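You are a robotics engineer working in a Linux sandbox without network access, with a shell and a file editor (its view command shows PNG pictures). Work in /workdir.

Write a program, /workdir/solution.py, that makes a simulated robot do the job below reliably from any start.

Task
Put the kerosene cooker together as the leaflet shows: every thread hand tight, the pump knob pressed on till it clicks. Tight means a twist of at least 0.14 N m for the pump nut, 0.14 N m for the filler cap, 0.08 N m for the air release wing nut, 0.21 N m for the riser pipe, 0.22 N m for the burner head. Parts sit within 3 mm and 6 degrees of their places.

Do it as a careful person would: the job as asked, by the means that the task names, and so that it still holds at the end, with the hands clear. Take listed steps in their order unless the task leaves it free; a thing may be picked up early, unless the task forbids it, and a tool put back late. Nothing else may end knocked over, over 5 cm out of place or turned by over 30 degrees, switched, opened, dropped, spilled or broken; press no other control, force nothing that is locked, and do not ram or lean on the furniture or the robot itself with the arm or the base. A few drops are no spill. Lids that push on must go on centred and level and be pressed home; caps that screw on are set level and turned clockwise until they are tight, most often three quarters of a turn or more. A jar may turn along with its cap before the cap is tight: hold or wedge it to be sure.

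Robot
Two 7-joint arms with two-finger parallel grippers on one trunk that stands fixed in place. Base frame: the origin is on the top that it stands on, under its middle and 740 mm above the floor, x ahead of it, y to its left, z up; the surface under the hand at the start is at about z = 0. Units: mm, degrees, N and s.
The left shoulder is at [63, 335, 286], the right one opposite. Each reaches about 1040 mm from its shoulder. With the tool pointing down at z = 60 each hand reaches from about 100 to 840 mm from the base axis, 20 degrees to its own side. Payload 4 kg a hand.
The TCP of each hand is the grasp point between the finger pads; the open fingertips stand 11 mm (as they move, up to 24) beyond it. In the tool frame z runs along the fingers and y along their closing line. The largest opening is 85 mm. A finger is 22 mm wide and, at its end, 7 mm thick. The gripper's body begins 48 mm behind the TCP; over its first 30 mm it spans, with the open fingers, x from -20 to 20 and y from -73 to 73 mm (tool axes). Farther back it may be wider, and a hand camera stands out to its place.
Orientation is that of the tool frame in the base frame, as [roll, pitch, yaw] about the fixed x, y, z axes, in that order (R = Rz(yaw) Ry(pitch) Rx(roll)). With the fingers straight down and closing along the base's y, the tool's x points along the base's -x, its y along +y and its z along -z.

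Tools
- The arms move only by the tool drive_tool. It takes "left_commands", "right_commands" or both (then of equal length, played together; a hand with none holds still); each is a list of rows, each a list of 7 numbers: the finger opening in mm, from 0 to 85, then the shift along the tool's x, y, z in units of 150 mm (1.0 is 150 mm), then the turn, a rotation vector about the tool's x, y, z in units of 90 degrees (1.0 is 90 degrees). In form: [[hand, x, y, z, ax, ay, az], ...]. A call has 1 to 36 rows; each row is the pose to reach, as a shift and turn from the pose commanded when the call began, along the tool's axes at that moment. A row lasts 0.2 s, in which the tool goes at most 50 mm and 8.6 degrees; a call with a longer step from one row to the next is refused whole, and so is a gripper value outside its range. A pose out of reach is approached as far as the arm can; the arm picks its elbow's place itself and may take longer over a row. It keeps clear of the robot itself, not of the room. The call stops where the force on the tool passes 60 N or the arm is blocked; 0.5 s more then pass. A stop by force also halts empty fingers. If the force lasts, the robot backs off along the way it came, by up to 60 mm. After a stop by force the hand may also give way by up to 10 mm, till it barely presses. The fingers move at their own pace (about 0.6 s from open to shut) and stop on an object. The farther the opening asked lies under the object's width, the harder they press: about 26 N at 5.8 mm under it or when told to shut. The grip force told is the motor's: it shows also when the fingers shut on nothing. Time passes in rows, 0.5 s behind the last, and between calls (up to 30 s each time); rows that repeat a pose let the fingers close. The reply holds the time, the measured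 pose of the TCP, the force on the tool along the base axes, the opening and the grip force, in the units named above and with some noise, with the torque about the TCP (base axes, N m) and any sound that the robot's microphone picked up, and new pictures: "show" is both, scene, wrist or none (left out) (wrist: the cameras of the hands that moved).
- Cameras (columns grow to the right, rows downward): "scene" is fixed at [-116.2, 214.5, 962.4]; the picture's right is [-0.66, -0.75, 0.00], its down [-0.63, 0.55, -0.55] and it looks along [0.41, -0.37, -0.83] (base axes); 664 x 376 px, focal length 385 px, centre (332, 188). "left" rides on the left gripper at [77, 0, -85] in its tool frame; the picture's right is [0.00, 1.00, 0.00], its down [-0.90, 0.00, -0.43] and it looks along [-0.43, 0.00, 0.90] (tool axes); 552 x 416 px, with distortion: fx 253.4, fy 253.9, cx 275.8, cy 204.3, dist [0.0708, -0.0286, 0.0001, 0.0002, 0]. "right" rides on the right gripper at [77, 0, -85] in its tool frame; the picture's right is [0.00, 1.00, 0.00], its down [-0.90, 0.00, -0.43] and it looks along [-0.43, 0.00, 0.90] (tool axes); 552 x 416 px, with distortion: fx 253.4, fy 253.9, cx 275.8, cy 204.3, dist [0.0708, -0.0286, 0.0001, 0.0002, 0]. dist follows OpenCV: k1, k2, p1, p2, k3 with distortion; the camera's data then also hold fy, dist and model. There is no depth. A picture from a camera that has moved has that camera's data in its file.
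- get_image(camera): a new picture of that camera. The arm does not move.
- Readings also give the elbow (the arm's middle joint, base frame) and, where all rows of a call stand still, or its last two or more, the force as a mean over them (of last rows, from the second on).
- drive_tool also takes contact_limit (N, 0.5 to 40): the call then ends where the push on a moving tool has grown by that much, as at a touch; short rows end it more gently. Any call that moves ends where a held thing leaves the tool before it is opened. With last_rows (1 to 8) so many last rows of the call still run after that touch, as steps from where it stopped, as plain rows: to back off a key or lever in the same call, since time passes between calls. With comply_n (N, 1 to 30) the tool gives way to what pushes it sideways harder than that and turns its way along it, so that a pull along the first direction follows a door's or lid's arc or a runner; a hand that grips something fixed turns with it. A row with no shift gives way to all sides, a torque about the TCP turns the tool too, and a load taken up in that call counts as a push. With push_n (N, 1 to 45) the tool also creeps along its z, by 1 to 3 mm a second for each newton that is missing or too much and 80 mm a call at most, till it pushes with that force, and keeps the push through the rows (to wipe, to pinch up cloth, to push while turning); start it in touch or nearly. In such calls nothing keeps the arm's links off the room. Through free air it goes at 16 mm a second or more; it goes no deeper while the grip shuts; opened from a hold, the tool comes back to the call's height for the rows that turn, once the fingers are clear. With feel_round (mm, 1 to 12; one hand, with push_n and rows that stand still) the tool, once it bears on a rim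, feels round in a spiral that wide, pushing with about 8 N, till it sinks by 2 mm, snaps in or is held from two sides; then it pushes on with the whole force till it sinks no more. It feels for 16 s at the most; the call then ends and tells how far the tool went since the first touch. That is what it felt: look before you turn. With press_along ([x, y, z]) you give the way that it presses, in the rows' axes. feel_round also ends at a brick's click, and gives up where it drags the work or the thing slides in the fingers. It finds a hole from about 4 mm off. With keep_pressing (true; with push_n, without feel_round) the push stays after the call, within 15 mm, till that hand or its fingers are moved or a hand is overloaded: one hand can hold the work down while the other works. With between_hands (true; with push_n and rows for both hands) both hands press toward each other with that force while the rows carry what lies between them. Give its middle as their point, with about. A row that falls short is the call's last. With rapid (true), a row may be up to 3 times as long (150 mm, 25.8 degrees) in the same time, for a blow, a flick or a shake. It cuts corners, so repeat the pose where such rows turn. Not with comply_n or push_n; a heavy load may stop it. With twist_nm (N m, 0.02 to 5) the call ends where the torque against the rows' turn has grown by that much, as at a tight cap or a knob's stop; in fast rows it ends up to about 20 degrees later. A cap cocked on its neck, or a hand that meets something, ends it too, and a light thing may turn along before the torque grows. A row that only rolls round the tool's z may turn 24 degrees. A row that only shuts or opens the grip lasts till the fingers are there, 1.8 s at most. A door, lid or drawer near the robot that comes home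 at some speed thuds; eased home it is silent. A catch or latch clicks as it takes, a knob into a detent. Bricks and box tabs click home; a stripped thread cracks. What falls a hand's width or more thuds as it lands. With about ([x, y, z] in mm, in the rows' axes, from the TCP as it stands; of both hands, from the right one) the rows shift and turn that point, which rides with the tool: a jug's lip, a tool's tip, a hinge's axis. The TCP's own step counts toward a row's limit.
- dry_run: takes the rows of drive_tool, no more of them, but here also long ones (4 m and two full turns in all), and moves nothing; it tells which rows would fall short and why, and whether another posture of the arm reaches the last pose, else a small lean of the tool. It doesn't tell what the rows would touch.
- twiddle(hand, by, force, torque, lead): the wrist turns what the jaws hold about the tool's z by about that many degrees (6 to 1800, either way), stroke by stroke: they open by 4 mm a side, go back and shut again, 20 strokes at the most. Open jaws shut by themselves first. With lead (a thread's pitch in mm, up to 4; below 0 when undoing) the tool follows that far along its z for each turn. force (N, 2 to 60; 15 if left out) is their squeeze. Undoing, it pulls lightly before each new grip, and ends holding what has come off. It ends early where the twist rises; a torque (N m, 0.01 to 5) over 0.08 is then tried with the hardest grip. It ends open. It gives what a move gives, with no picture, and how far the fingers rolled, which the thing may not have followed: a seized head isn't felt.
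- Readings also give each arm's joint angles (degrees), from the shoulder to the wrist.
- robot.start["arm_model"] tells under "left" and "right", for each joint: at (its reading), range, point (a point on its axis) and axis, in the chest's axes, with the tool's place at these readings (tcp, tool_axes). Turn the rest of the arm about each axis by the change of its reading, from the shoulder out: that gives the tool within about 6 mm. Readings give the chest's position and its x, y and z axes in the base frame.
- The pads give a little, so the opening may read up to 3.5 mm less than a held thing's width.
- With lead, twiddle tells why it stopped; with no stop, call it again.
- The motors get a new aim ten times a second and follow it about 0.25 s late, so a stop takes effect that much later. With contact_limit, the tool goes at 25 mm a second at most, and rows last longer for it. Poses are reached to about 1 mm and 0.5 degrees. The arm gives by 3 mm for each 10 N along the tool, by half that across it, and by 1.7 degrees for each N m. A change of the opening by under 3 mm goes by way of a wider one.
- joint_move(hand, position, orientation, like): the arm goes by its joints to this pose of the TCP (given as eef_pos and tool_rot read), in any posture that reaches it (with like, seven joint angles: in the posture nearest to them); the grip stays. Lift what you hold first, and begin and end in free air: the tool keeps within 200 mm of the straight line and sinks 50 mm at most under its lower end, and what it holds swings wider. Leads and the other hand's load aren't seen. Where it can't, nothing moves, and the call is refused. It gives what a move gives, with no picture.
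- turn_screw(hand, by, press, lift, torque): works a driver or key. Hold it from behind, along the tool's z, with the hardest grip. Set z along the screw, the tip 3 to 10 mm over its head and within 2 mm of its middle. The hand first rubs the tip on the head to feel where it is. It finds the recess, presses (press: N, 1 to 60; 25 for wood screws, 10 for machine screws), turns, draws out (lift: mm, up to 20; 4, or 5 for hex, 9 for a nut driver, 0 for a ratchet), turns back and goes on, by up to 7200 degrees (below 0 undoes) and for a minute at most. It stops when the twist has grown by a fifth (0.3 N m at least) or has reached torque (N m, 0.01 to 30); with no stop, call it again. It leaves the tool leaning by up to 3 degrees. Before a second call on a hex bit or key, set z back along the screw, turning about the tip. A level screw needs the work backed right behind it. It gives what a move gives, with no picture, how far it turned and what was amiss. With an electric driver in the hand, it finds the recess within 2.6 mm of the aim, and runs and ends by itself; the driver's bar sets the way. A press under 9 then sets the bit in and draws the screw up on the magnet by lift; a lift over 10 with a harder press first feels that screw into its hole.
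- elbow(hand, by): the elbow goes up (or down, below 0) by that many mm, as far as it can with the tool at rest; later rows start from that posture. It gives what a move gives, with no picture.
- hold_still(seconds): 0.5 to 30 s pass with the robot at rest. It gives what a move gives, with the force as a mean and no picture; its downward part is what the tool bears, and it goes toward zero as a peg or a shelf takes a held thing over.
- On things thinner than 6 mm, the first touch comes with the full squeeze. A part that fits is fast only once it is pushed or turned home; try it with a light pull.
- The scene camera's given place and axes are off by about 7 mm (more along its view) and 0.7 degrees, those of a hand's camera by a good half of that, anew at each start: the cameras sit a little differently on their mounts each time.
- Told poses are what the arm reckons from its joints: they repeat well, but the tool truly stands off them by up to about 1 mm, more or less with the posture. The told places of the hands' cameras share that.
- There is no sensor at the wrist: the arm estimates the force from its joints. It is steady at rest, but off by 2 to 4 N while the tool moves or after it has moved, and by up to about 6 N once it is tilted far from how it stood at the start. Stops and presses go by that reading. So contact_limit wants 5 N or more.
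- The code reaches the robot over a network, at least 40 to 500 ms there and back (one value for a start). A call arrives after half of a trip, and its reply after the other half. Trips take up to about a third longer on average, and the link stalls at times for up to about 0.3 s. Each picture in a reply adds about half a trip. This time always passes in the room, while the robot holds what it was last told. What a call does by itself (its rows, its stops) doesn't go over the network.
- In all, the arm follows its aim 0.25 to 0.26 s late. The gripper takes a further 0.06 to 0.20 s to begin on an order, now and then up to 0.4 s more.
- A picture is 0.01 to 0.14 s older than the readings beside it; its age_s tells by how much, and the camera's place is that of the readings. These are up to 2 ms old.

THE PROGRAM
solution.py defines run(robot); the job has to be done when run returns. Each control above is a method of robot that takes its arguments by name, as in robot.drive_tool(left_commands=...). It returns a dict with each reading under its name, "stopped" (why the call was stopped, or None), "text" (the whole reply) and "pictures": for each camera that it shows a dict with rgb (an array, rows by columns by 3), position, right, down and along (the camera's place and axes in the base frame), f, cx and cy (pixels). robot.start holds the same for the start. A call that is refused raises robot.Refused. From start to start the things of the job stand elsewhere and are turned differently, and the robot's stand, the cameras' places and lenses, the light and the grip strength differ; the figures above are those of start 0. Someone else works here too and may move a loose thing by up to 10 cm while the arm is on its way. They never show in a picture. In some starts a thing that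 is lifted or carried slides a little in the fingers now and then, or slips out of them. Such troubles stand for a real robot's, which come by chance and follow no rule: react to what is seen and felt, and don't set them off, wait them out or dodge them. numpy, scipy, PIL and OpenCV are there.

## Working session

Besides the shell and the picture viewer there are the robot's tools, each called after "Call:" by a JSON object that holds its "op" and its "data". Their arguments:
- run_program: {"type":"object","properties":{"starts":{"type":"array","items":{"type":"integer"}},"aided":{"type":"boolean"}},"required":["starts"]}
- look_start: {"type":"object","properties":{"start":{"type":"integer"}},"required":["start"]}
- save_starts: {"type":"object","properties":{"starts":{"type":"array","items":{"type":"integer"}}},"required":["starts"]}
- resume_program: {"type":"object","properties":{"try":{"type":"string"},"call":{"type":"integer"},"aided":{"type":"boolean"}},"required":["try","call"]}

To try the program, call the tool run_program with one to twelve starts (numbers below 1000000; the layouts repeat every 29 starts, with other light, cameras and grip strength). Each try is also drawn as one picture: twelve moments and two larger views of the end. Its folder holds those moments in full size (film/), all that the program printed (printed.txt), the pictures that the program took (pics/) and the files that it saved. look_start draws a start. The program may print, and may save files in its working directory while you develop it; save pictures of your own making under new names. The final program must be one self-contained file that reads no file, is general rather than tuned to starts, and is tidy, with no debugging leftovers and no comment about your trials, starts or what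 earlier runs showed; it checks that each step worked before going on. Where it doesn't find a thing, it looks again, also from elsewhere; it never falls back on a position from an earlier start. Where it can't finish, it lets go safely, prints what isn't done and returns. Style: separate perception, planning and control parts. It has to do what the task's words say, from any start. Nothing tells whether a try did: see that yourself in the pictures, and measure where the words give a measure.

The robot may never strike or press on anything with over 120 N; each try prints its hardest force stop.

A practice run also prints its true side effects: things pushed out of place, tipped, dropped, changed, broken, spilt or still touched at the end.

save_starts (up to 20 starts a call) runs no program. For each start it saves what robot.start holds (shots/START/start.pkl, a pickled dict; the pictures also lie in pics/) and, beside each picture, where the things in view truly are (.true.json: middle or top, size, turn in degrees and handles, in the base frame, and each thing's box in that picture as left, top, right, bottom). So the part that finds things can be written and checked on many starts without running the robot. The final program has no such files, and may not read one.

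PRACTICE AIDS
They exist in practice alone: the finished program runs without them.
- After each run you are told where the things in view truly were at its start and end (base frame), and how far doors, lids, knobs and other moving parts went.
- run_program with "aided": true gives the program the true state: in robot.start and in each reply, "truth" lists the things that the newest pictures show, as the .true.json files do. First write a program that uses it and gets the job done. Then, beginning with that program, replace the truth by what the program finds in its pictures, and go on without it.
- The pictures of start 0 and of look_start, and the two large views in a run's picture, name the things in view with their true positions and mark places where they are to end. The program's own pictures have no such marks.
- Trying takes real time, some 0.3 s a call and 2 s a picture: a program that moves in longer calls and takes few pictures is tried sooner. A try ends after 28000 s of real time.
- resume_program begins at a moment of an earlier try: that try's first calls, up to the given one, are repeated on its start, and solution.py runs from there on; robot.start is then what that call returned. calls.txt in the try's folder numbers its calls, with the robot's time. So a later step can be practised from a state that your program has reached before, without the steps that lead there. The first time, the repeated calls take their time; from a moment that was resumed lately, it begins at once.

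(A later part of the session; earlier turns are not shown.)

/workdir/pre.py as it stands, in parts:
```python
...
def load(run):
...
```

Call:
{"op": "run_program", "data": {"starts": [1,7,16,25,2,8,12,17,5,6,10,11], "aided": true}}

```text
start 1: the program ran to its end; ended at 860 s after 256 calls; force stops 0; side effects: none; picture: runs/020_start1/film.png
truly, at the start (base frame, mm): cooker tank middle [348.0, -130.0, 57.0], turned 8.0 degrees; fibre washer middle [219.0, -337.0, 18.0], turned -90.0 degrees; priming dish middle [421.0, -297.0, 15.0], turned -158.0 degrees; inner burner cap middle [278.0, -386.0, 19.0], turned -179.0 degrees; outer burner cap middle [315.0, -624.0, 15.0], turned 178.0 degrees; cooker leg middle [129.0, 178.0, 106.0], turned -74.0 degrees; cooker leg middle [143.0, 128.0, 106.0], turned -74.0 degrees; cooker leg middle [157.0, 78.0, 106.0], turned -74.0 degrees; cooker leg middle [171.0, 28.0, 106.0], turned -74.0 degrees; pan support middle [393.0, 141.0, 11.0], turned -172.0 degrees; pump nut middle [201.0, -573.0, 12.0], turned 38.0 degrees; pump knob middle [435.0, -623.0, 13.0], turned 108.0 degrees; filler cap middle [81.0, -174.0, 9.0], turned -109.0 degrees; riser pipe middle [524.0, -484.0, 32.0], turned -114.0 degrees; burner head middle [540.0, -303.0, 26.0], turned 114.0 degrees; parts board middle [330.0, -425.0, 8.0], turned -90.0 degrees
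truly, at the end (base frame, mm): cooker tank middle [350.0, -129.0, 57.0], turned 5.0 degrees; pump plunger middle [403.0, -125.0, 118.0], turned -99.0 degrees; fibre washer middle [350.0, -129.0, 88.0], turned -145.0 degrees; priming dish middle [421.0, -297.0, 15.0], turned -158.0 degrees; inner burner cap middle [278.0, -386.0, 19.0], turned -179.0 degrees; outer burner cap middle [315.0, -624.0, 15.0], turned 178.0 degrees; cooker leg middle [129.0, 178.0, 106.0], turned -74.0 degrees; cooker leg middle [143.0, 128.0, 106.0], turned -74.0 degrees; cooker leg middle [157.0, 78.0, 106.0], turned -74.0 degrees; cooker leg middle [171.0, 28.0, 106.0], turned -74.0 degrees; pan support middle [393.0, 141.0, 11.0], turned -172.0 degrees; pump nut middle [201.0, -573.0, 12.0], turned 38.0 degrees; pump knob middle [435.0, -623.0, 13.0], turned 108.0 degrees; filler cap middle [58.0, -265.0, 9.0], turned -113.0 degrees; air release wing nut middle [354.0, -185.0, 100.0], turned -154.0 degrees; riser pipe middle [524.0, -484.0, 32.0], turned -114.0 degrees
fibre washer: done
pump plunger: done
air release wing nut: done
filler cap: it isn't where it was seen
Stopped: the filler cap is nowhere to be seen. Not done: filler cap, pump nut, pump knob, riser pipe, priming dish, burner head, inner burner cap, outer burner cap, cooker leg, cooker leg, cooker leg, cooker leg, pan support.

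start 7: the program ran to its end; ended at 2102 s after 737 calls; force stops 0; side effects: ks leg2 is still touched; picture: runs/020_start7/film.png
truly, at the start (base frame, mm): cooker tank middle [380.0, -275.0, 57.0], turned 85.0 degrees; fibre washer middle [169.0, -487.0, 18.0], turned -90.0 degrees; priming dish middle [-15.0, -627.0, 7.0], turned 176.0 degrees; inner burner cap middle [106.0, -575.0, 13.0], turned -98.0 degrees; outer burner cap middle [46.0, -454.0, 15.0], turned -142.0 degrees; cooker leg middle [110.0, 84.0, 106.0], turned -93.0 degrees; cooker leg middle [107.0, 33.0, 106.0], turned -93.0 degrees; cooker leg middle [104.0, -19.0, 106.0], turned -93.0 degrees; cooker leg middle [101.0, -71.0, 106.0], turned -93.0 degrees; pan support middle [397.0, -1.0, 11.0], turned 95.0 degrees; pump nut middle [397.0, -420.0, 8.0], turned 5.0 degrees; pump knob middle [309.0, -669.0, 21.0], turned 144.0 degrees; filler cap middle [358.0, -648.0, 17.0], turned -178.0 degrees; air release wing nut middle [316.0, -502.0, 22.0], turned 66.0 degrees; riser pipe middle [258.0, -780.0, 32.0], turned 129.0 degrees; burner head middle [386.0, -794.0, 26.0], turned -64.0 degrees
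truly, at the end (base frame, mm): cooker tank middle [380.0, -272.0, 57.0], turned 81.0 degrees; pump plunger middle [389.0, -219.0, 118.0], turned -117.0 degrees; priming dish middle [380.0, -272.0, 145.0], turned -28.0 degrees; outer burner cap middle [380.0, -272.0, 196.0], turned 45.0 degrees; cooker leg middle [110.0, 84.0, 106.0], turned -93.0 degrees; cooker leg middle [107.0, 33.0, 106.0], turned -93.0 degrees; cooker leg middle [104.0, -20.0, 330.0], turned -93.0 degrees; cooker leg middle [101.0, -71.0, 106.0], turned -93.0 degrees; pan support middle [397.0, -1.0, 11.0], turned 95.0 degrees; pump nut middle [389.0, -219.0, 112.0], turned -124.0 degrees; pump knob middle [389.0, -219.0, 162.0], turned -135.0 degrees; filler cap middle [372.0, -325.0, 95.0], turned -27.0 degrees; air release wing nut middle [436.0, -281.0, 100.0], turned -88.0 degrees; riser pipe middle [380.0, -272.0, 120.0], turned -76.0 degrees; burner head middle [380.0, -272.0, 168.0], turned 62.0 degrees; rice tier middle [225.0, 775.0, 31.0], turned -90.0 degrees
fibre washer: done
pump plunger: done
air release wing nut: done
filler cap: done
pump nut: done
pump knob: done
riser pipe: done
priming dish: done
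burner head: done
inner burner cap: it isn't where it was seen
inner burner cap: the hand met something on the way to it
inner burner cap: the hand met something on the way to it
inner burner cap: it slipped out of the fingers
inner burner cap: it slipped out of the fingers
inner burner cap: done
outer burner cap: done
watchdog

start 16: the program ran to its end; ended at 1805 s after 664 calls; force stops 0; side effects: none; picture: runs/020_start16/film.png
truly, at the start (base frame, mm): cooker tank middle [318.0, -112.0, 57.0], turned 4.0 degrees; fibre washer middle [207.0, -280.0, 18.0], turned -90.0 degrees; priming dish middle [381.0, -457.0, 15.0], turned -162.0 degrees; inner burner cap middle [160.0, -293.0, 16.0], turned -92.0 degrees; outer burner cap middle [303.0, -522.0, 19.0], turned -36.0 degrees; cooker leg middle [167.0, 237.0, 106.0], turned -99.0 degrees; cooker leg middle [159.0, 186.0, 106.0], turned -99.0 degrees; cooker leg middle [151.0, 135.0, 106.0], turned -99.0 degrees; cooker leg middle [142.0, 83.0, 106.0], turned -99.0 degrees; pan support middle [431.0, 192.0, 11.0], turned -87.0 degrees; pump nut middle [515.0, -557.0, 8.0], turned -100.0 degrees; pump knob middle [535.0, -352.0, 13.0], turned -17.0 degrees; filler cap middle [433.0, -323.0, 17.0], turned 81.0 degrees; air release wing nut middle [537.0, -284.0, 14.0], turned -71.0 degrees; riser pipe middle [287.0, -244.0, 40.0], turned -18.0 degrees; burner head middle [582.0, -459.0, 26.0], turned -126.0 degrees
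truly, at the end (base frame, mm): cooker tank middle [320.0, -112.0, 57.0], turned 0.0 degrees; pump plunger middle [374.0, -112.0, 118.0], turned 170.0 degrees; priming dish middle [320.0, -111.0, 145.0], turned -116.0 degrees; outer burner cap middle [320.0, -112.0, 196.0], turned 89.0 degrees; cooker leg middle [389.0, -43.0, 130.0], turned -128.0 degrees; cooker leg middle [388.0, -180.0, 130.0], turned -144.0 degrees; cooker leg middle [251.0, -43.0, 130.0], turned -114.0 degrees; cooker leg middle [251.0, -180.0, 130.0], turned -128.0 degrees; pan support middle [432.0, 189.0, 11.0], turned -87.0 degrees; pump nut middle [374.0, -112.0, 112.0], turned 85.0 degrees; pump knob middle [374.0, -112.0, 162.0], turned 27.0 degrees; filler cap middle [266.0, -112.0, 95.0], turned -114.0 degrees; air release wing nut middle [320.0, -168.0, 100.0], turned -59.0 degrees; riser pipe middle [320.0, -112.0, 120.0], turned 90.0 degrees; burner head middle [320.0, -112.0, 168.0], turned 60.0 degrees; cup lid middle [419.0, 379.0, 10.0], turned -90.0 degrees
fibre washer: done
pump plunger: done
air release wing nut: done
filler cap: done
pump nut: done
pump knob: done
riser pipe: done
priming dish: done
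burner head: done
inner burner cap: done
outer burner cap: done
cooker leg: done
cooker leg: done
cooker leg: done
cooker leg: done
pan support: the fingers didn't close on it
pan support: the fingers didn't close on it
pan support: the fingers didn't close on it
pan support: the fingers didn't close on it
pan support: the fingers didn't close on it
pan support: the fingers didn't close on it
pan support: the fingers didn't close on it
pan support: the fingers didn't close on it
pan support: the fingers didn't close on it
pan support: the fingers didn't close on it
Stopped: the pan support could not be mounted. Not done: pan support.

start 25: the program ran to its end; ended at 1456 s after 627 calls; force stops 0; side effects: none; picture: runs/020_start25/film.png
truly, at the start (base frame, mm): cooker tank middle [356.0, -442.0, 57.0], turned 77.0 degrees; pump plunger middle [169.0, -303.0, 46.0], turned -86.0 degrees; fibre washer middle [258.0, -684.0, 18.0], turned -90.0 degrees; priming dish middle [501.0, -787.0, 15.0], turned -177.0 degrees; inner burner cap middle [430.0, -775.0, 19.0], turned 84.0 degrees; outer burner cap middle [49.0, -640.0, 15.0], turned 34.0 degrees; cooker leg middle [153.0, -95.0, 106.0], turned -86.0 degrees; cooker leg middle [157.0, -147.0, 106.0], turned -86.0 degrees; cooker leg middle [161.0, -199.0, 106.0], turned -86.0 degrees; cooker leg middle [165.0, -251.0, 106.0], turned -86.0 degrees; pan support middle [406.0, -148.0, 11.0], turned 18.0 degrees; pump nut middle [488.0, -644.0, 16.0], turned -28.0 degrees; pump knob middle [277.0, -590.0, 13.0], turned -109.0 degrees; filler cap middle [420.0, -641.0, 17.0], turned -39.0 degrees; air release wing nut middle [294.0, -759.0, 22.0], turned -45.0 degrees; riser pipe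 middle [504.0, -401.0, 32.0], turned -54.0 degrees
truly, at the end (base frame, mm): cooker tank middle [356.0, -441.0, 57.0], turned 77.0 degrees; pump plunger middle [368.0, -388.0, 118.0], turned -78.0 degrees; priming dish middle [356.0, -441.0, 145.0], turned 150.0 degrees; outer burner cap middle [356.0, -441.0, 196.0], turned 96.0 degrees; cooker leg middle [305.0, -359.0, 130.0], turned -174.0 degrees; cooker leg middle [274.0, -492.0, 130.0], turned 171.0 degrees; cooker leg middle [438.0, -389.0, 130.0], turned -153.0 degrees; cooker leg middle [408.0, -523.0, 130.0], turned 115.0 degrees; pan support middle [406.0, -144.0, 11.0], turned 18.0 degrees; pump nut middle [368.0, -388.0, 112.0], turned 109.0 degrees; pump knob middle [368.0, -388.0, 162.0], turned -66.0 degrees; filler cap middle [344.0, -493.0, 95.0], turned 93.0 degrees; air release wing nut middle [411.0, -453.0, 100.0], turned 67.0 degrees; riser pipe middle [356.0, -441.0, 120.0], turned -118.0 degrees; burner head middle [356.0, -441.0, 168.0], turned -124.0 degrees; pickle cup middle [419.0, 290.0, 16.0], turned -90.0 degrees
fibre washer: done
pump plunger: done
air release wing nut: done
filler cap: done
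pump nut: done
pump knob: done
riser pipe: done
priming dish: done
burner head: done
inner burner cap: done
outer burner cap: done
cooker leg: done
cooker leg: done
cooker leg: done
cooker leg: done
pan support: the fingers didn't close on it
pan support: the fingers didn't close on it
pan support: the fingers didn't close on it
pan support: the fingers didn't close on it
pan support: the fingers didn't close on it
pan support: the fingers didn't close on it
pan support: the fingers didn't close on it
pan support: the fingers didn't close on it
pan support: the fingers didn't close on it
pan support: the fingers didn't close on it
Stopped: the pan support could not be mounted. Not done: pan support.

start 2: the program ran to its end; ended at 2103 s after 808 calls; force stops 0; side effects: none; picture: runs/020_start2/film.png
truly, at the start (base frame, mm): cooker tank middle [343.0, -280.0, 57.0], turned -90.0 degrees; pump plunger middle [112.0, -67.0, 46.0], turned -111.0 degrees; fibre washer middle [210.0, -430.0, 18.0], turned -90.0 degrees; priming dish middle [551.0, -555.0, 7.0], turned -53.0 degrees; inner burner cap middle [274.0, -450.0, 19.0], turned -104.0 degrees; outer burner cap middle [150.0, -428.0, 18.0], turned -116.0 degrees; cooker leg middle [186.0, 127.0, 106.0], turned -111.0 degrees; cooker leg middle [168.0, 78.0, 106.0], turned -111.0 degrees; cooker leg middle [149.0, 30.0, 106.0], turned -111.0 degrees; cooker leg middle [131.0, -19.0, 106.0], turned -111.0 degrees; pan support middle [375.0, 24.0, 11.0], turned 91.0 degrees; pump nut middle [265.0, -570.0, 16.0], turned -24.0 degrees; pump knob middle [367.0, -422.0, 21.0], turned -67.0 degrees; filler cap middle [409.0, -714.0, 9.0], turned 10.0 degrees; air release wing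 nut middle [392.0, -593.0, 22.0], turned 2.0 degrees; riser pipe middle [369.0, -717.0, 12.0], turned -164.0 degrees
truly, at the end (base frame, mm): cooker tank middle [343.0, -286.0, 57.0], turned -98.0 degrees; priming dish middle [343.0, -286.0, 145.0], turned 24.0 degrees; outer burner cap middle [343.0, -286.0, 196.0], turned -49.0 degrees; cooker leg middle [285.0, -208.0, 130.0], turned -164.0 degrees; cooker leg middle [420.0, -228.0, 130.0], turned -165.0 degrees; cooker leg middle [265.0, -344.0, 130.0], turned 159.0 degrees; cooker leg middle [401.0, -363.0, 130.0], turned 162.0 degrees; pan support middle [373.0, 22.0, 11.0], turned 91.0 degrees; pump nut middle [335.0, -339.0, 112.0], turned 138.0 degrees; pump knob middle [334.0, -339.0, 162.0], turned 0.0 degrees; filler cap middle [350.0, -232.0, 95.0], turned 158.0 degrees; air release wing nut middle [287.0, -278.0, 100.0], turned 95.0 degrees; riser pipe middle [343.0, -286.0, 120.0], turned -147.0 degrees; burner head middle [343.0, -286.0, 168.0], turned -56.0 degrees; cup lid middle [332.0, 229.0, 10.0], turned -90.0 degrees; rod holder middle [149.0, 30.0, 20.0], turned -111.0 degrees
fibre washer: done
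pump plunger: it slipped out of the fingers
pump plunger: done
air release wing nut: done
filler cap: done
pump nut: done
pump knob: done
riser pipe: done
priming dish: done
burner head: it slipped out of the fingers
burner head: the right arm refused a move (it found no way there; nothing moved)
burner head: done
inner burner cap: done
outer burner cap: done
cooker leg: done
cooker leg: done
cooker leg: done
cooker leg: done
pan support: the fingers didn't close on it
pan support: the fingers didn't close on it
pan support: the fingers didn't close on it
pan support: the fingers didn't close on it
pan support: the fingers didn't close on it
pan support: the fingers didn't close on it
pan support: the fingers didn't close on it
pan support: the fingers didn't close on it
watchdog

start 8: the program ran to its end; ended at 1530 s after 661 calls; force stops 0; side effects: none; picture: runs/020_start8/film.png
truly, at the start (base frame, mm): cooker tank middle [273.0, -93.0, 57.0], turned 128.0 degrees; fibre washer middle [219.0, -287.0, 18.0], turned -90.0 degrees; priming dish middle [439.0, -290.0, 15.0], turned -55.0 degrees; inner burner cap middle [338.0, -450.0, 19.0], turned -34.0 degrees; outer burner cap middle [430.0, -586.0, 15.0], turned -97.0 degrees; cooker leg middle [187.0, 297.0, 106.0], turned -93.0 degrees; cooker leg middle [185.0, 245.0, 106.0], turned -93.0 degrees; cooker leg middle [182.0, 193.0, 106.0], turned -93.0 degrees; cooker leg middle [179.0, 141.0, 106.0], turned -93.0 degrees; pan support middle [371.0, 190.0, 11.0], turned -110.0 degrees; pump nut middle [168.0, -418.0, 12.0], turned -91.0 degrees; pump knob middle [365.0, -307.0, 21.0], turned 30.0 degrees; filler cap middle [113.0, -202.0, 9.0], turned 167.0 degrees; air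 release wing nut middle [441.0, -443.0, 22.0], turned -10.0 degrees; riser pipe middle [344.0, -535.0, 32.0], turned -101.0 degrees; burner head middle [559.0, -398.0, 26.0], turned 38.0 degrees
truly, at the end (base frame, mm): cooker tank middle [273.0, -92.0, 57.0], turned 128.0 degrees; priming dish middle [272.0, -92.0, 145.0], turned 37.0 degrees; outer burner cap middle [272.0, -92.0, 196.0], turned -14.0 degrees; cooker leg middle [284.0, 4.0, 130.0], turned -130.0 degrees; cooker leg middle [177.0, -81.0, 130.0], turned -100.0 degrees; cooker leg middle [261.0, -189.0, 130.0], turned -130.0 degrees; cooker leg middle [369.0, -104.0, 130.0], turned -130.0 degrees; pan support middle [369.0, 181.0, 11.0], turned -110.0 degrees; pump nut middle [239.0, -50.0, 112.0], turned -137.0 degrees; pump knob middle [240.0, -50.0, 162.0], turned 84.0 degrees; filler cap middle [306.0, -135.0, 95.0], turned -89.0 degrees; air release wing nut middle [317.0, -58.0, 100.0], turned 138.0 degrees; riser pipe middle [273.0, -92.0, 120.0], turned 145.0 degrees; burner head middle [273.0, -92.0, 168.0], turned -162.0 degrees; cup lid middle [419.0, 379.0, 10.0], turned -90.0 degrees; cup lid middle [332.0, 379.0, 10.0], turned -90.0 degrees
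fibre washer: done
pump plunger: done
air release wing nut: done
filler cap: done
pump nut: done
pump knob: done
riser pipe: done
priming dish: done
burner head: done
inner burner cap: done
outer burner cap: done
cooker leg: done
cooker leg: done
cooker leg: done
cooker leg: done
pan support: the fingers didn't close on it
pan support: the fingers didn't close on it
pan support: the fingers didn't close on it
pan support: the fingers didn't close on it
pan support: the fingers didn't close on it
pan support: the fingers didn't close on it
pan support: the fingers didn't close on it
pan support: the fingers didn't close on it
pan support: the fingers didn't close on it
pan support: the fingers didn't close on it
Stopped: the pan support could not be mounted. Not done: pan support.

start 12: the program ran to its end; ended at 1681 s after 727 calls; force stops 0; side effects: none; picture: runs/020_start12/film.png
truly, at the start (base frame, mm): cooker tank middle [354.0, -50.0, 57.0], turned -109.0 degrees; pump plunger middle [199.0, 119.0, 46.0], turned -99.0 degrees; fibre washer middle [219.0, -237.0, 18.0], turned -90.0 degrees; priming dish middle [497.0, -234.0, 11.0], turned 59.0 degrees; inner burner cap middle [457.0, -385.0, 19.0], turned -51.0 degrees; outer burner cap middle [284.0, -249.0, 23.0], turned -19.0 degrees; cooker leg middle [232.0, 324.0, 106.0], turned -99.0 degrees; cooker leg middle [224.0, 273.0, 106.0], turned -99.0 degrees; cooker leg middle [216.0, 222.0, 106.0], turned -99.0 degrees; cooker leg middle [207.0, 170.0, 106.0], turned -99.0 degrees; pan support middle [418.0, 212.0, 11.0], turned 92.0 degrees; pump nut middle [264.0, -317.0, 16.0], turned -16.0 degrees; pump knob middle [160.0, -125.0, 13.0], turned 152.0 degrees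; filler cap middle [366.0, -386.0, 17.0], turned -109.0 degrees; air release wing nut middle [368.0, -431.0, 22.0], turned 179.0 degrees; riser pipe middle [610.0, -281.0, 32.0], turned -32.0 degrees
truly, at the end (base frame, mm): cooker tank middle [352.0, -52.0, 57.0], turned -111.0 degrees; pump plunger middle [333.0, -102.0, 118.0], turned -105.0 degrees; priming dish middle [353.0, -52.0, 145.0], turned 111.0 degrees; outer burner cap middle [352.0, -51.0, 196.0], turned 5.0 degrees; cooker leg middle [264.0, -91.0, 130.0], turned -165.0 degrees; cooker leg middle [313.0, 37.0, 130.0], turned -90.0 degrees; cooker leg middle [441.0, -13.0, 130.0], turned -135.0 degrees; cooker leg middle [391.0, -140.0, 130.0], turned -151.0 degrees; pan support middle [412.0, 204.0, 11.0], turned 92.0 degrees; pump nut middle [333.0, -102.0, 112.0], turned 118.0 degrees; pump knob middle [333.0, -102.0, 162.0], turned 175.0 degrees; filler cap middle [372.0, -1.0, 95.0], turned 64.0 degrees; air release wing nut middle [300.0, -31.0, 100.0], turned 70.0 degrees; riser pipe middle [352.0, -52.0, 120.0], turned 138.0 degrees; burner head middle [352.0, -52.0, 168.0], turned 82.0 degrees; parts board middle [330.0, -325.0, 8.0], turned -90.0 degrees
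fibre washer: done
pump plunger: done
air release wing nut: it can't be lined up
air release wing nut: it isn't where it was seen
air release wing nut: done
filler cap: done
pump nut: done
pump knob: done
riser pipe: done
priming dish: done
burner head: done
inner burner cap: done
outer burner cap: done
cooker leg: done
cooker leg: done
cooker leg: done
cooker leg: done
pan support: the fingers didn't close on it
pan support: the fingers didn't close on it
pan support: the fingers didn't close on it
pan support: the fingers didn't close on it
pan support: the fingers didn't close on it
pan support: the fingers didn't close on it
pan support: the fingers didn't close on it
pan support: the fingers didn't close on it
pan support: the fingers didn't close on it
pan support: the fingers didn't close on it
Stopped: the pan support could not be mounted. Not done: pan support.

start 17: the program ran to its end; ended at 1622 s after 676 calls; force stops 0; side effects: none; picture: runs/020_start17/film.png
truly, at the start (base frame, mm): cooker tank middle [321.0, 0.0, 57.0], turned -90.0 degrees; pump plunger middle [251.0, 184.0, 46.0], turned -91.0 degrees; priming dish middle [482.0, -436.0, 7.0], turned 177.0 degrees; inner burner cap middle [196.0, -153.0, 13.0], turned 83.0 degrees; outer burner cap middle [101.0, 64.0, 15.0], turned 42.0 degrees; cooker leg middle [256.0, 392.0, 106.0], turned -91.0 degrees; cooker leg middle [255.0, 340.0, 106.0], turned -91.0 degrees; cooker leg middle [254.0, 288.0, 106.0], turned -91.0 degrees; cooker leg middle [253.0, 236.0, 106.0], turned -91.0 degrees; pan support middle [425.0, 253.0, 11.0], turned -8.0 degrees; pump nut middle [375.0, -303.0, 16.0], turned 131.0 degrees; pump knob middle [172.0, -287.0, 13.0],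 turned 52.0 degrees; filler cap middle [475.0, -144.0, 17.0], turned 119.0 degrees; air release wing nut middle [446.0, -298.0, 22.0], turned 51.0 degrees; riser pipe middle [484.0, -373.0, 40.0], turned -149.0 degrees; cooker leaflet middle [712.0, 30.0, 133.0], turned -89.0 degrees
truly, at the end (base frame, mm): cooker tank middle [320.0, -2.0, 57.0], turned -91.0 degrees; pump plunger middle [319.0, -55.0, 118.0], turned -108.0 degrees; priming dish middle [319.0, -1.0, 145.0], turned -109.0 degrees; outer burner cap middle [320.0, -2.0, 196.0], turned -4.0 degrees; cooker leg middle [250.0, -69.0, 130.0], turned -166.0 degrees; cooker leg middle [387.0, -72.0, 130.0], turned 162.0 degrees; cooker leg middle [253.0, 68.0, 130.0], turned -122.0 degrees; cooker leg middle [390.0, 66.0, 130.0], turned -63.0 degrees; pan support middle [418.0, 246.0, 11.0], turned -8.0 degrees; pump nut middle [319.0, -56.0, 112.0], turned -60.0 degrees; pump knob middle [319.0, -55.0, 162.0], turned -9.0 degrees; filler cap middle [321.0, 52.0, 95.0], turned -103.0 degrees; air release wing nut middle [264.0, 0.0, 100.0], turned 149.0 degrees; riser pipe middle [320.0, -2.0, 120.0], turned -23.0 degrees; burner head middle [320.0, -2.0, 168.0], turned -142.0 degrees; cup lid middle [419.0, 479.0, 10.0], turned -90.0 degrees
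fibre washer: done
pump plunger: done
air release wing nut: done
filler cap: done
pump nut: done
pump knob: done
riser pipe: done
priming dish: done
burner head: done
inner burner cap: done
outer burner cap: done
cooker leg: done
cooker leg: done
cooker leg: done
cooker leg: done
pan support: the fingers didn't close on it
pan support: the fingers didn't close on it
pan support: the fingers didn't close on it
pan support: the fingers didn't close on it
pan support: the fingers didn't close on it
pan support: the fingers didn't close on it
pan support: the fingers didn't close on it
pan support: the fingers didn't close on it
pan support: the fingers didn't close on it
pan support: the fingers didn't close on it
Stopped: the pan support could not be mounted. Not done: pan support.

start 5: the program ran to its end; ended at 1522 s after 406 calls; force stops 0; side effects: none; picture: runs/020_start5/film.png
truly, at the start (base frame, mm): cooker tank middle [362.0, -261.0, 57.0], turned 1.0 degrees; pump plunger middle [182.0, -149.0, 46.0], turned -94.0 degrees; fibre washer middle [219.0, -437.0, 18.0], turned -90.0 degrees; priming dish middle [207.0, -316.0, 7.0], turned 50.0 degrees; inner burner cap middle [509.0, -638.0, 11.0], turned -28.0 degrees; outer burner cap middle [215.0, -509.0, 23.0], turned -155.0 degrees; cooker leg middle [197.0, 59.0, 106.0], turned -94.0 degrees; cooker leg middle [193.0, 7.0, 106.0], turned -94.0 degrees; cooker leg middle [189.0, -45.0, 106.0], turned -94.0 degrees; cooker leg middle [185.0, -97.0, 106.0], turned -94.0 degrees; pan support middle [412.0, -32.0, 11.0], turned 76.0 degrees; pump nut middle [56.0, -417.0, 8.0], turned 136.0 degrees; pump knob middle [444.0, -445.0, 21.0], turned -100.0 degrees; filler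 cap middle [353.0, -461.0, 17.0], turned 10.0 degrees; air release wing nut middle [579.0, -569.0, 14.0], turned -46.0 degrees; riser pipe middle [83.0, -681.0, 32.0], turned 131.0 degrees
truly, at the end (base frame, mm): cooker tank middle [362.0, -261.0, 57.0], turned 1.0 degrees; pump plunger middle [182.0, -149.0, 46.0], turned -94.0 degrees; fibre washer middle [219.0, -437.0, 18.0], turned -90.0 degrees; priming dish middle [207.0, -316.0, 7.0], turned 50.0 degrees; inner burner cap middle [509.0, -638.0, 11.0], turned -28.0 degrees; outer burner cap middle [215.0, -509.0, 23.0], turned -155.0 degrees; cooker leg middle [292.0, -195.0, 130.0], turned 130.0 degrees; cooker leg middle [278.0, -127.0, 100.0], turned -94.0 degrees; cooker leg middle [429.0, -191.0, 130.0], turned -137.0 degrees; cooker leg middle [221.0, -130.0, 100.0], turned -88.0 degrees; pan support middle [405.0, -24.0, 11.0], turned 76.0 degrees; pump nut middle [56.0, -417.0, 8.0], turned 136.0 degrees; pump knob middle [444.0, -445.0, 21.0], turned -100.0 degrees; filler cap middle [353.0, -461.0, 17.0], turned 10.0 degrees; air release wing nut middle [579.0, -569.0, 14.0], turned -46.0 degrees; riser pipe middle [83.0, -681.0, 32.0], turned 131.0 degrees
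cooker leg: it slipped out of the fingers
cooker leg: it isn't where it was seen
cooker leg: there is no way to take it
cooker leg: it slipped out of the fingers
pan support: the fingers didn't close on it
pan support: the fingers didn't close on it
pan support: the fingers didn't close on it
pan support: the fingers didn't close on it
pan support: the fingers didn't close on it
pan support: the fingers didn't close on it
pan support: the fingers didn't close on it
pan support: the fingers didn't close on it
pan support: the fingers didn't close on it
watchdog

start 6: the program ran to its end; ended at 1537 s after 509 calls; force stops 0; side effects: none; picture: runs/020_start6/film.png
truly, at the start (base frame, mm): cooker tank middle [278.0, -135.0, 57.0], turned 158.0 degrees; pump plunger middle [167.0, 23.0, 46.0], turned -93.0 degrees; fibre washer middle [219.0, -337.0, 18.0], turned -90.0 degrees; priming dish middle [450.0, -178.0, 7.0], turned -26.0 degrees; inner burner cap middle [518.0, -223.0, 11.0], turned 86.0 degrees; outer burner cap middle [542.0, -308.0, 15.0], turned -174.0 degrees; cooker leg middle [180.0, 230.0, 106.0], turned -93.0 degrees; cooker leg middle [177.0, 178.0, 106.0], turned -93.0 degrees; cooker leg middle [173.0, 126.0, 106.0], turned -93.0 degrees; cooker leg middle [170.0, 74.0, 106.0], turned -93.0 degrees; pan support middle [435.0, 141.0, 11.0], turned -171.0 degrees; pump nut middle [238.0, -630.0, 8.0], turned -102.0 degrees; pump knob middle [403.0, -612.0, 13.0], turned 58.0 degrees; filler cap middle [125.0, -413.0, 9.0], turned 179.0 degrees; air release wing nut middle [157.0, -570.0, 14.0], turned 89.0 degrees; riser pipe middle [382.0, -539.0, 40.0], turned 100.0 degrees
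truly, at the end (base frame, mm): cooker tank middle [278.0, -134.0, 57.0], turned 157.0 degrees; fibre washer middle [241.0, -270.0, 2.0], turned -85.0 degrees; priming dish middle [450.0, -178.0, 7.0], turned -26.0 degrees; inner burner cap middle [518.0, -223.0, 11.0], turned 86.0 degrees; outer burner cap middle [542.0, -308.0, 15.0], turned -174.0 degrees; cooker leg middle [180.0, 230.0, 106.0], turned -93.0 degrees; cooker leg middle [177.0, 178.0, 106.0], turned -93.0 degrees; cooker leg middle [173.0, 126.0, 106.0], turned -93.0 degrees; cooker leg middle [170.0, 74.0, 106.0], turned -93.0 degrees; pan support middle [435.0, 141.0, 11.0], turned -171.0 degrees; pump nut middle [238.0, -630.0, 8.0], turned -102.0 degrees; pump knob middle [403.0, -612.0, 13.0], turned 58.0 degrees; filler cap middle [328.0, -155.0, 95.0], turned 33.0 degrees; air release wing nut middle [300.0, -82.0, 100.0], turned -102.0 degrees; riser pipe middle [382.0, -539.0, 40.0], turned 100.0 degrees; burner head middle [68.0, -477.0, 26.0], turned 40.0 degrees
fibre washer: it slipped out of the fingers
fibre washer: the fingers didn't close on it
fibre washer: the fingers didn't close on it
fibre washer: the fingers didn't close on it
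fibre washer: the fingers didn't close on it
pump plunger: it slipped out of the fingers
air release wing nut: it slipped out of the fingers
air release wing nut: it isn't where it was seen
filler cap: it isn't where it was seen
filler cap: it slipped out of the fingers

start 10: the program ran to its end; ended at 1648 s after 541 calls; force stops 0; side effects: none; picture: runs/020_start10/film.png
truly, at the start (base frame, mm): cooker tank middle [327.0, -436.0, 57.0], turned 176.0 degrees; fibre washer middle [169.0, -587.0, 18.0], turned -90.0 degrees; priming dish middle [182.0, -416.0, 7.0], turned 145.0 degrees; inner burner cap middle [88.0, -578.0, 11.0], turned -71.0 degrees; outer burner cap middle [255.0, -777.0, 23.0], turned 133.0 degrees; cooker leg middle [125.0, -33.0, 106.0], turned -99.0 degrees; cooker leg middle [117.0, -84.0, 106.0], turned -99.0 degrees; cooker leg middle [108.0, -135.0, 106.0], turned -99.0 degrees; cooker leg middle [100.0, -187.0, 106.0], turned -99.0 degrees; pan support middle [354.0, -164.0, 11.0], turned 38.0 degrees; pump nut middle [61.0, -716.0, 8.0], turned -179.0 degrees; pump knob middle [81.0, -630.0, 13.0], turned -16.0 degrees; filler cap middle [66.0, -422.0, 9.0], turned 83.0 degrees; air release wing nut middle [296.0, -853.0, 14.0], turned -13.0 degrees; riser pipe middle [290.0, -577.0, 40.0], turned -147.0 degrees; burner head middle [368.0, -807.0, 34.0], turned -135.0 degrees
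truly, at the end (base frame, mm): cooker tank middle [327.0, -435.0, 57.0], turned 176.0 degrees; pump plunger middle [92.0, -238.0, 46.0], turned -99.0 degrees; priming dish middle [327.0, -434.0, 145.0], turned -138.0 degrees; inner burner cap middle [160.0, -343.0, 14.0], turned 0.0 degrees; outer burner cap middle [328.0, -435.0, 196.0], turned -177.0 degrees; cooker leg middle [125.0, -33.0, 106.0], turned -99.0 degrees; cooker leg middle [117.0, -84.0, 106.0], turned -99.0 degrees; cooker leg middle [108.0, -135.0, 106.0], turned -99.0 degrees; cooker leg middle [100.0, -187.0, 106.0], turned -99.0 degrees; pan support middle [354.0, -164.0, 11.0], turned 38.0 degrees; pump nut middle [61.0, -716.0, 8.0], turned -179.0 degrees; pump knob middle [81.0, -630.0, 13.0], turned -16.0 degrees; filler cap middle [66.0, -422.0, 9.0], turned 83.0 degrees; air release wing nut middle [296.0, -853.0, 14.0], turned -13.0 degrees; riser pipe middle [327.0, -435.0, 120.0], turned -17.0 degrees; burner head middle [327.0, -435.0, 168.0], turned -89.0 degrees
fibre washer: this grip can't seat it
riser pipe: it slipped out of the fingers
priming dish: it slipped out of the fingers
priming dish: it slipped out of the fingers
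burner head: it slipped out of the fingers
inner burner cap: it slipped out of the fingers
inner burner cap: there is no way to take it
inner burner cap: there is no way to take it
inner burner cap: it isn't where it was seen
outer burner cap: it slipped out of the fingers

start 11: the program ran to its end; ended at 2105 s after 849 calls; force stops 0; side effects: none; picture: runs/020_start11/film.png
truly, at the start (base frame, mm): cooker tank middle [369.0, -264.0, 57.0], turned -75.0 degrees; fibre washer middle [219.0, -437.0, 18.0], turned -90.0 degrees; priming dish middle [532.0, -450.0, 7.0], turned -71.0 degrees; inner burner cap middle [290.0, -730.0, 11.0], turned 14.0 degrees; outer burner cap middle [148.0, -284.0, 15.0], turned 42.0 degrees; cooker leg middle [104.0, 67.0, 106.0], turned -86.0 degrees; cooker leg middle [107.0, 15.0, 106.0], turned -86.0 degrees; cooker leg middle [111.0, -37.0, 106.0], turned -86.0 degrees; cooker leg middle [115.0, -89.0, 106.0], turned -86.0 degrees; pan support middle [409.0, 36.0, 11.0], turned -118.0 degrees; pump nut middle [220.0, -251.0, 8.0], turned 158.0 degrees; pump knob middle [108.0, -633.0, 13.0], turned 53.0 degrees; filler cap middle [128.0, -407.0, 9.0], turned 135.0 degrees; air release wing nut middle [137.0, -503.0, 14.0], turned -151.0 degrees; riser pipe middle [216.0, -605.0, 40.0], turned -4.0 degrees; burner head middle [383.0, -551.0, 34.0], turned -58.0 degrees
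truly, at the end (base frame, mm): cooker tank middle [369.0, -265.0, 57.0], turned -75.0 degrees; pump plunger middle [143.0, -153.0, 80.0], turned -86.0 degrees; fibre washer middle [219.0, -437.0, 18.0], turned -90.0 degrees; priming dish middle [532.0, -450.0, 7.0], turned -71.0 degrees; inner burner cap middle [290.0, -730.0, 11.0], turned 14.0 degrees; outer burner cap middle [148.0, -284.0, 15.0], turned 42.0 degrees; cooker leg middle [417.0, -181.0, 130.0], turned -147.0 degrees; cooker leg middle [285.0, -216.0, 130.0], turned -132.0 degrees; cooker leg middle [188.0, -106.0, 100.0], turned -92.0 degrees; cooker leg middle [453.0, -314.0, 130.0], turned -160.0 degrees; pan support middle [409.0, 36.0, 11.0], turned -118.0 degrees; pump nut middle [383.0, -317.0, 112.0], turned -20.0 degrees; pump knob middle [19.0, -723.0, 13.0], turned -28.0 degrees; filler cap middle [128.0, -407.0, 9.0], turned 135.0 degrees; riser pipe middle [216.0, -605.0, 40.0], turned -4.0 degrees; burner head middle [383.0, -551.0, 34.0], turned -58.0 degrees
pump plunger: it slipped out of the fingers
pump nut: it isn't where it was seen
pump nut: it slipped out of the fingers
pump knob: it slipped out of the fingers
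pump knob: it doesn't go on
pump knob: it doesn't go on
pump knob: it doesn't go on
pump knob: it doesn't go on
pump knob: it doesn't go on
pump knob: it doesn't go on
pump knob: it doesn't go on
cooker leg: it slipped out of the fingers
watchdog
```

```bash
cd /workdir; awk '/== pan support/{f=1} f' runs/020_start8/log.txt | cut -c1-200 | head -24; awk '/== filler/{f=1} f' runs/020_start1/log.txt | cut -c1-200 | head -90
```

```text
1241.6 #522 == pan support cpu 123 mem 379 21:37:21
1241.6 #522   plan ('L', np.float64(0.4), 'lean 0', None) 0.1s
1246.1 #524   went left [345.  120.7 147.2] 2 tres 0.0 [ 36.  19.   0. 117.  -0.  44. -16.]
1248.2 #526   find_again v109 n support q0.55 n1028 [371.2 190.3  11.1] t0.0 moved [ 0.6 -0.4  0.1] [([371.0, 190.0, 11.0], 0)] 0.1s
1248.2 #526   followed n support q0.58 n1028 [371.2 190.3  11.1] t0.0 1
1250.3 #528   find_again v110 n support q0.54 n2108 [371.8 189.8  11.6] t0.0 moved [ 0.6 -0.5  0.5] [([371.0, 190.0, 11.0], 0)] 0.2s
1250.3 #528   followed n support q0.58 n2108 [371.8 189.8  11.6] t0.0 2
1253.0 #529   probe 10 False left 0.6 part  [-1.4, -0.8, -0.7]
1257.9 #532 SETBACK the fingers didn't close on it [371.8 189.8  11.6] lift<take
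1257.9 #532 SEARCH pan support [371.8 189.8  11.6]
1260.2 #533   went left [371.8 189.8 210. ] 1 tres 0.0 [ 24.  11.   0. 113.  -0.  55.   0.]
1268.8 #536   went left [371.8 189.8 210. ] 1 tres 0.0 [  25.   11.    1.  113.   -0.   55. -119.]
1269.6 #537   large n support q0.50 n1809 [369.9 186.7  11. ] t0.0 0.8s
1269.6 #537   plan ('L', np.float64(0.7), 'lean 0', None) 0.2s
1272.2 #538   went left [439.8 161.  147.2] 1 tres 0.0 [ 22.  26.  -3. 106.   2.  48. -96.]
1273.9 #540   find_again v113 n support q0.59 n1023 [370.4 186.6  11. ] t0.0 moved [ 0.5 -0.1  0. ] [([370.0, 187.0, 11.0], 0)] 0.1s
1273.9 #540   followed n support q0.59 n1023 [370.4 186.6  11. ] t0.0 1
1276.0 #542   find_again v114 n support q0.55 n2118 [370.3 186.9  11.2] t0.0 moved [-0.1  0.3  0.2] [([370.0, 187.0, 11.0], 0)] 0.2s
1276.0 #542   followed n support q0.59 n2118 [370.3 186.9  11.2] t0.0 2
1278.8 #543   probe 10 False left 1.3 part  [0.1, -0.4, -1.0]
1282.2 #546 SETBACK the fingers didn't close on it [370.3 186.9  11.2] lift<take
1282.2 #546 SEARCH pan support [370.3 186.9  11.2]
1284.5 #547   went left [370.3 186.9 210. ] 1 tres 0.0 [  25.   11.    1.  113.    0.   55. -120.]
1293.1 #550   went left [370.3 186.9 210. ] 1 tres 0.0 [ 24.  12.  -1. 113.   0.  55.  -0.]
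 502.4 #172 == filler cap cpu 73 mem 348 21:18:25
 502.4 #172   plan ('L', np.float64(2.8), 'lean 0', None) 0.4s
 509.0 #174   went left [  79.9 -173.5  146.9] 2 tres 0.0 [ 87.  35.  -0.  89.  -0.  56. -57.]
 511.2 #176   find_again v46 iller cap q0.73 n112 [  80.9 -173.5    8.5] t0.0 moved [1.  0.1 0. ] [([81.0, -174.0, 9.0], 0)] 0.1s
 511.2 #176   followed iller cap q0.73 n112 [  80.9 -173.5    8.5] t0.0 1
 513.6 #178   find_again v47 iller cap q0.25 n267 [  80.9 -173.5    8.6] t0.0 moved [ 0. -0.  0.] [([58.0, -265.0, 9.0], 0)] 0.6s
 513.6 #178   find_again v47 iller cap q0.01 n153 [  74.4 -173.6    8.5] t0.0 moved [-6.5 -0.1  0. ] [([58.0, -265.0, 9.0], 0)] 0.3s
 513.6 #178   followed None None
 513.6 #178 SETBACK it isn't where it was seen [  80.9 -173.5    8.5] confirm<take
 513.6 #178 SEARCH filler cap [  80.9 -173.5    8.5]
 517.6 #179   went right [ 423.8 -540.   335. ] 1 tres 0.0 [-31.  15.  -2.  84.   0.  81.  -0.]
 521.5 #180   went left [  80.9 -173.5  210. ] 1 tres 0.0 [  88.   31.    1.   83.   -0.   66. -119.]
 540.5 #185   went left [  80.9 -173.5  210. ] 3 tres 0.0 [ 85.  31.  -5.  83.   3.  66. 118.]
 541.4 #186   small 0.3s
 558.1 #188   went left [ 109.2 -137.4  315. ] 2 tres 0.0 [  85.   22.    1.   77.   -0.   81. -149.]
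 571.5 #190   went left [ 109.2 -137.4  315. ] 1 tres 0.0 [81. 22. -4. 77.  2. 81. 79.]
 577.0 #192   went left [ 109.2 -137.4  315. ] 1 tres 0.0 [ 85.  22.   2.  77.  -1.  81. 151.]
 590.5 #194   went left [ 109.2 -137.4  315. ] 1 tres 0.0 [ 83.  22.  -1.  77.   0.  81. -80.]
 593.0 #196   went left [ 220.8 -111.7  315. ] 1 tres 0.0 [ 73.  22.   4.  77.  -2.  81. -79.]
 593.9 #197   small 1.0s
 607.4 #198   went left [554.6  67.1 315. ] 1 tres 0.0 [ 26.  36.  -3.  55.   2.  90. 149.]
 620.8 #200   went left [603.5 194.5 315. ] 1 tres 0.0 [ 14.  36.   1.  55.  -1.  89. -79.]
 630.7 #202   went left [341.5 259.8 315. ] 1 tres 0.0 [ 11.  -2.  -3. 107.   0.  75.  80.]
 640.2 #204   went right [ 516.1 -443.7  315. ] 1 tres 0.0 [-14.  22.  -1.  77.   0.  81. 150.]
 643.0 #206   went right [ 620.1 -330.   315. ] 1 tres 0.0 [ -2.  36.  -3.  54.   2.  90. 149.]
 646.7 #208   went right [ 395.6 -508.4  315. ] 1 tres 0.0 [-28.  10.   1.  94.  -0.  76. 151.]
 652.6 #210   went left [423.8 540.  335. ] 1 tres 0.0 [-29.  15.   2.  84.  -0.  81.   1.]
 658.0 #212   went right [373.2 134.3 315. ] 2 tres 0.0 [ 55.  36.  -3.  55.   2.  90. 149.]
 664.4 #215   went right [ 316.2 -466.1  315. ] 2 tres 0.0 [-23.  -2.   5. 107.  -0.  75. 150.]
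 682.3 #218   went right [109.2 137.4 315. ] 2 tres 0.0 [  84.   22.    0.   77.   -0.   81. -150.]
 687.3 #220   went right [ 603.5 -194.5  315. ] 1 tres 0.0 [  15.   36.    3.   55.   -2.   89. -149.]
 688.1 #221 SETBACK the right arm has no free way None travel<view_from<explore<search<locate
 688.1 #221 SETBACK the right arm has no free way None travel<view_from<explore<search<locate
 705.8 #223   went right [ 159.3 -602.5  315. ] 2 tres 0.0 [-60.  -2.  10. 107.   0.  75. 150.]
 720.1 #226   went right [251.6 196.2 315. ] 2 tres 0.0 [ 70.  36.   0.  55.  -0.  89. -80.]
 721.0 #227   small 2.2s
 728.2 #228   went right [ 272.2 -117.9  335. ] 1 tres 0.0 [ 43.  -1.  -2. 103.  -0.  78.   0.]
 736.6 #229   went left [603.5 465.5 315. ] 1 tres 0.0 [-15.  36.  -2.  55.   1.  90. 149.]
 742.0 #231   went left [341.5 400.2 315. ] 1 tres 0.0 [-11.  -2.   3. 107.   0.  75.  80.]
 747.4 #233   went left [516.1 443.7 315. ] 1 tres 0.0 [-14.  22.  -0.  77.   0.  81. 150.]
 751.8 #235   went left [159.3 602.5 315. ] 1 tres 0.0 [-61.  -2.   9. 107.   0.  75. 150.]
 761.4 #237   went right [ 603.5 -465.5  315. ] 1 tres 0.0 [ -14.   36.    1.   55.   -1.   90. -149.]
 762.2 #238 SETBACK the right arm has no free way None travel<view_from<explore<search<locate
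 780.8 #240   went right [  90.4 -618.4  315. ] 2 tres 0.0 [-74.  -2.  10. 107.   0.  75. 150.]
 790.3 #242   went left [270.1 693.7 335. ] 1 tres 0.0 [-60.  15.   0.  84.   0.  81.   0.]
 803.6 #244   went right [ -5.3 135.4 315. ] 2 tres 0.0 [ 96.  22.  -2.  77.   1.  81. -81.]
 814.5 #247   went right [ 603.5 -465.5  315. ] 2 tres 0.0 [-14.  36.   0.  54.  -0.  90.  80.]
 815.4 #248   small 5.6s 
      iller cap q0.26 n263 [334.3 576.   16.8] t87.6
 824.8 #250   went left [334.3 576.  130. ] 2 tres 0.0 [-42.  22.   0. 116.   0.  42.  -0.]
 825.6 #251   find_again v75 iller cap q0.15 n145 [330.1 574.8  17.5] t92.4 moved [-4.2 -1.2  0.7] [([58.0, -265.0, 9.0], 0)] 0.3s
 833.1 #252   went left [334.3 576.  130. ] 1 tres 0.0 [-42.  22.  -0. 116.   0.  41. 120.]
 834.0 #253   find_again v76 iller cap q0.21 n259 [333.2 574.7  17.9] t90.3 moved [-1.1 -1.3  1.1] [([58.0, -265.0, 9.0], 0)] 0.7s
 847.8 #254   went left [334.3 576.  130. ] 1 tres 0.0 [ -42.   22.    1.  116.   -0.   42. -119.]
 848.6 #255   find_again v77 iller cap q0.22 n406 [333.8 574.   17.4] t88.5 moved [-0.5 -1.9  0.6] [([58.0, -265.0, 9.0], 0)] 0.7s
 848.6 #255   scrutiny iller cap q0.26 n263 [334.3 576.   16.8] t87.6 -> None None [([58.0, -265.0, 9.0], 0)]
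 848.6 #255   small 5.2s
 859.7 #256   went right [ 319.9 -480.   335. ] 1 tres 0.0 [-27.  -1.   4. 103.  -0.  79.   0.]
 859.7 #256 END cpu 98 21:23:58
```

```bash
cd /workdir; ls runs/020_start8/ runs/020_start8/film | head -30; grep -n "pan support" -i start0/pics/*.json | head -3; python - <<'E'
import json,glob
for f in sorted(glob.glob('/workdir/shots/0/pics/*.true.json')+glob.glob('/workdir/shots/0/*.true.json'))[:3]:
    for t in json.load(open(f)):
        if 'pan' in t['name']: print(t)
E
```

```text
runs/020_start8/:
calls.txt
film
film.png
log.txt
pics
printed.txt
rec.pkl
solution.py

runs/020_start8/film:
00_0s.png
01_55s.png
02_120s.png
03_154s.png
04_232s.png
05_365s.png
06_510s.png
07_706s.png
08_965s.png
09_1129s.png
10_1321s.png
11_1530s.pngTraceback (most recent call last):
  File "<stdin>", line 4, in <module>
TypeError: string indices must be integers, not 'str'
```

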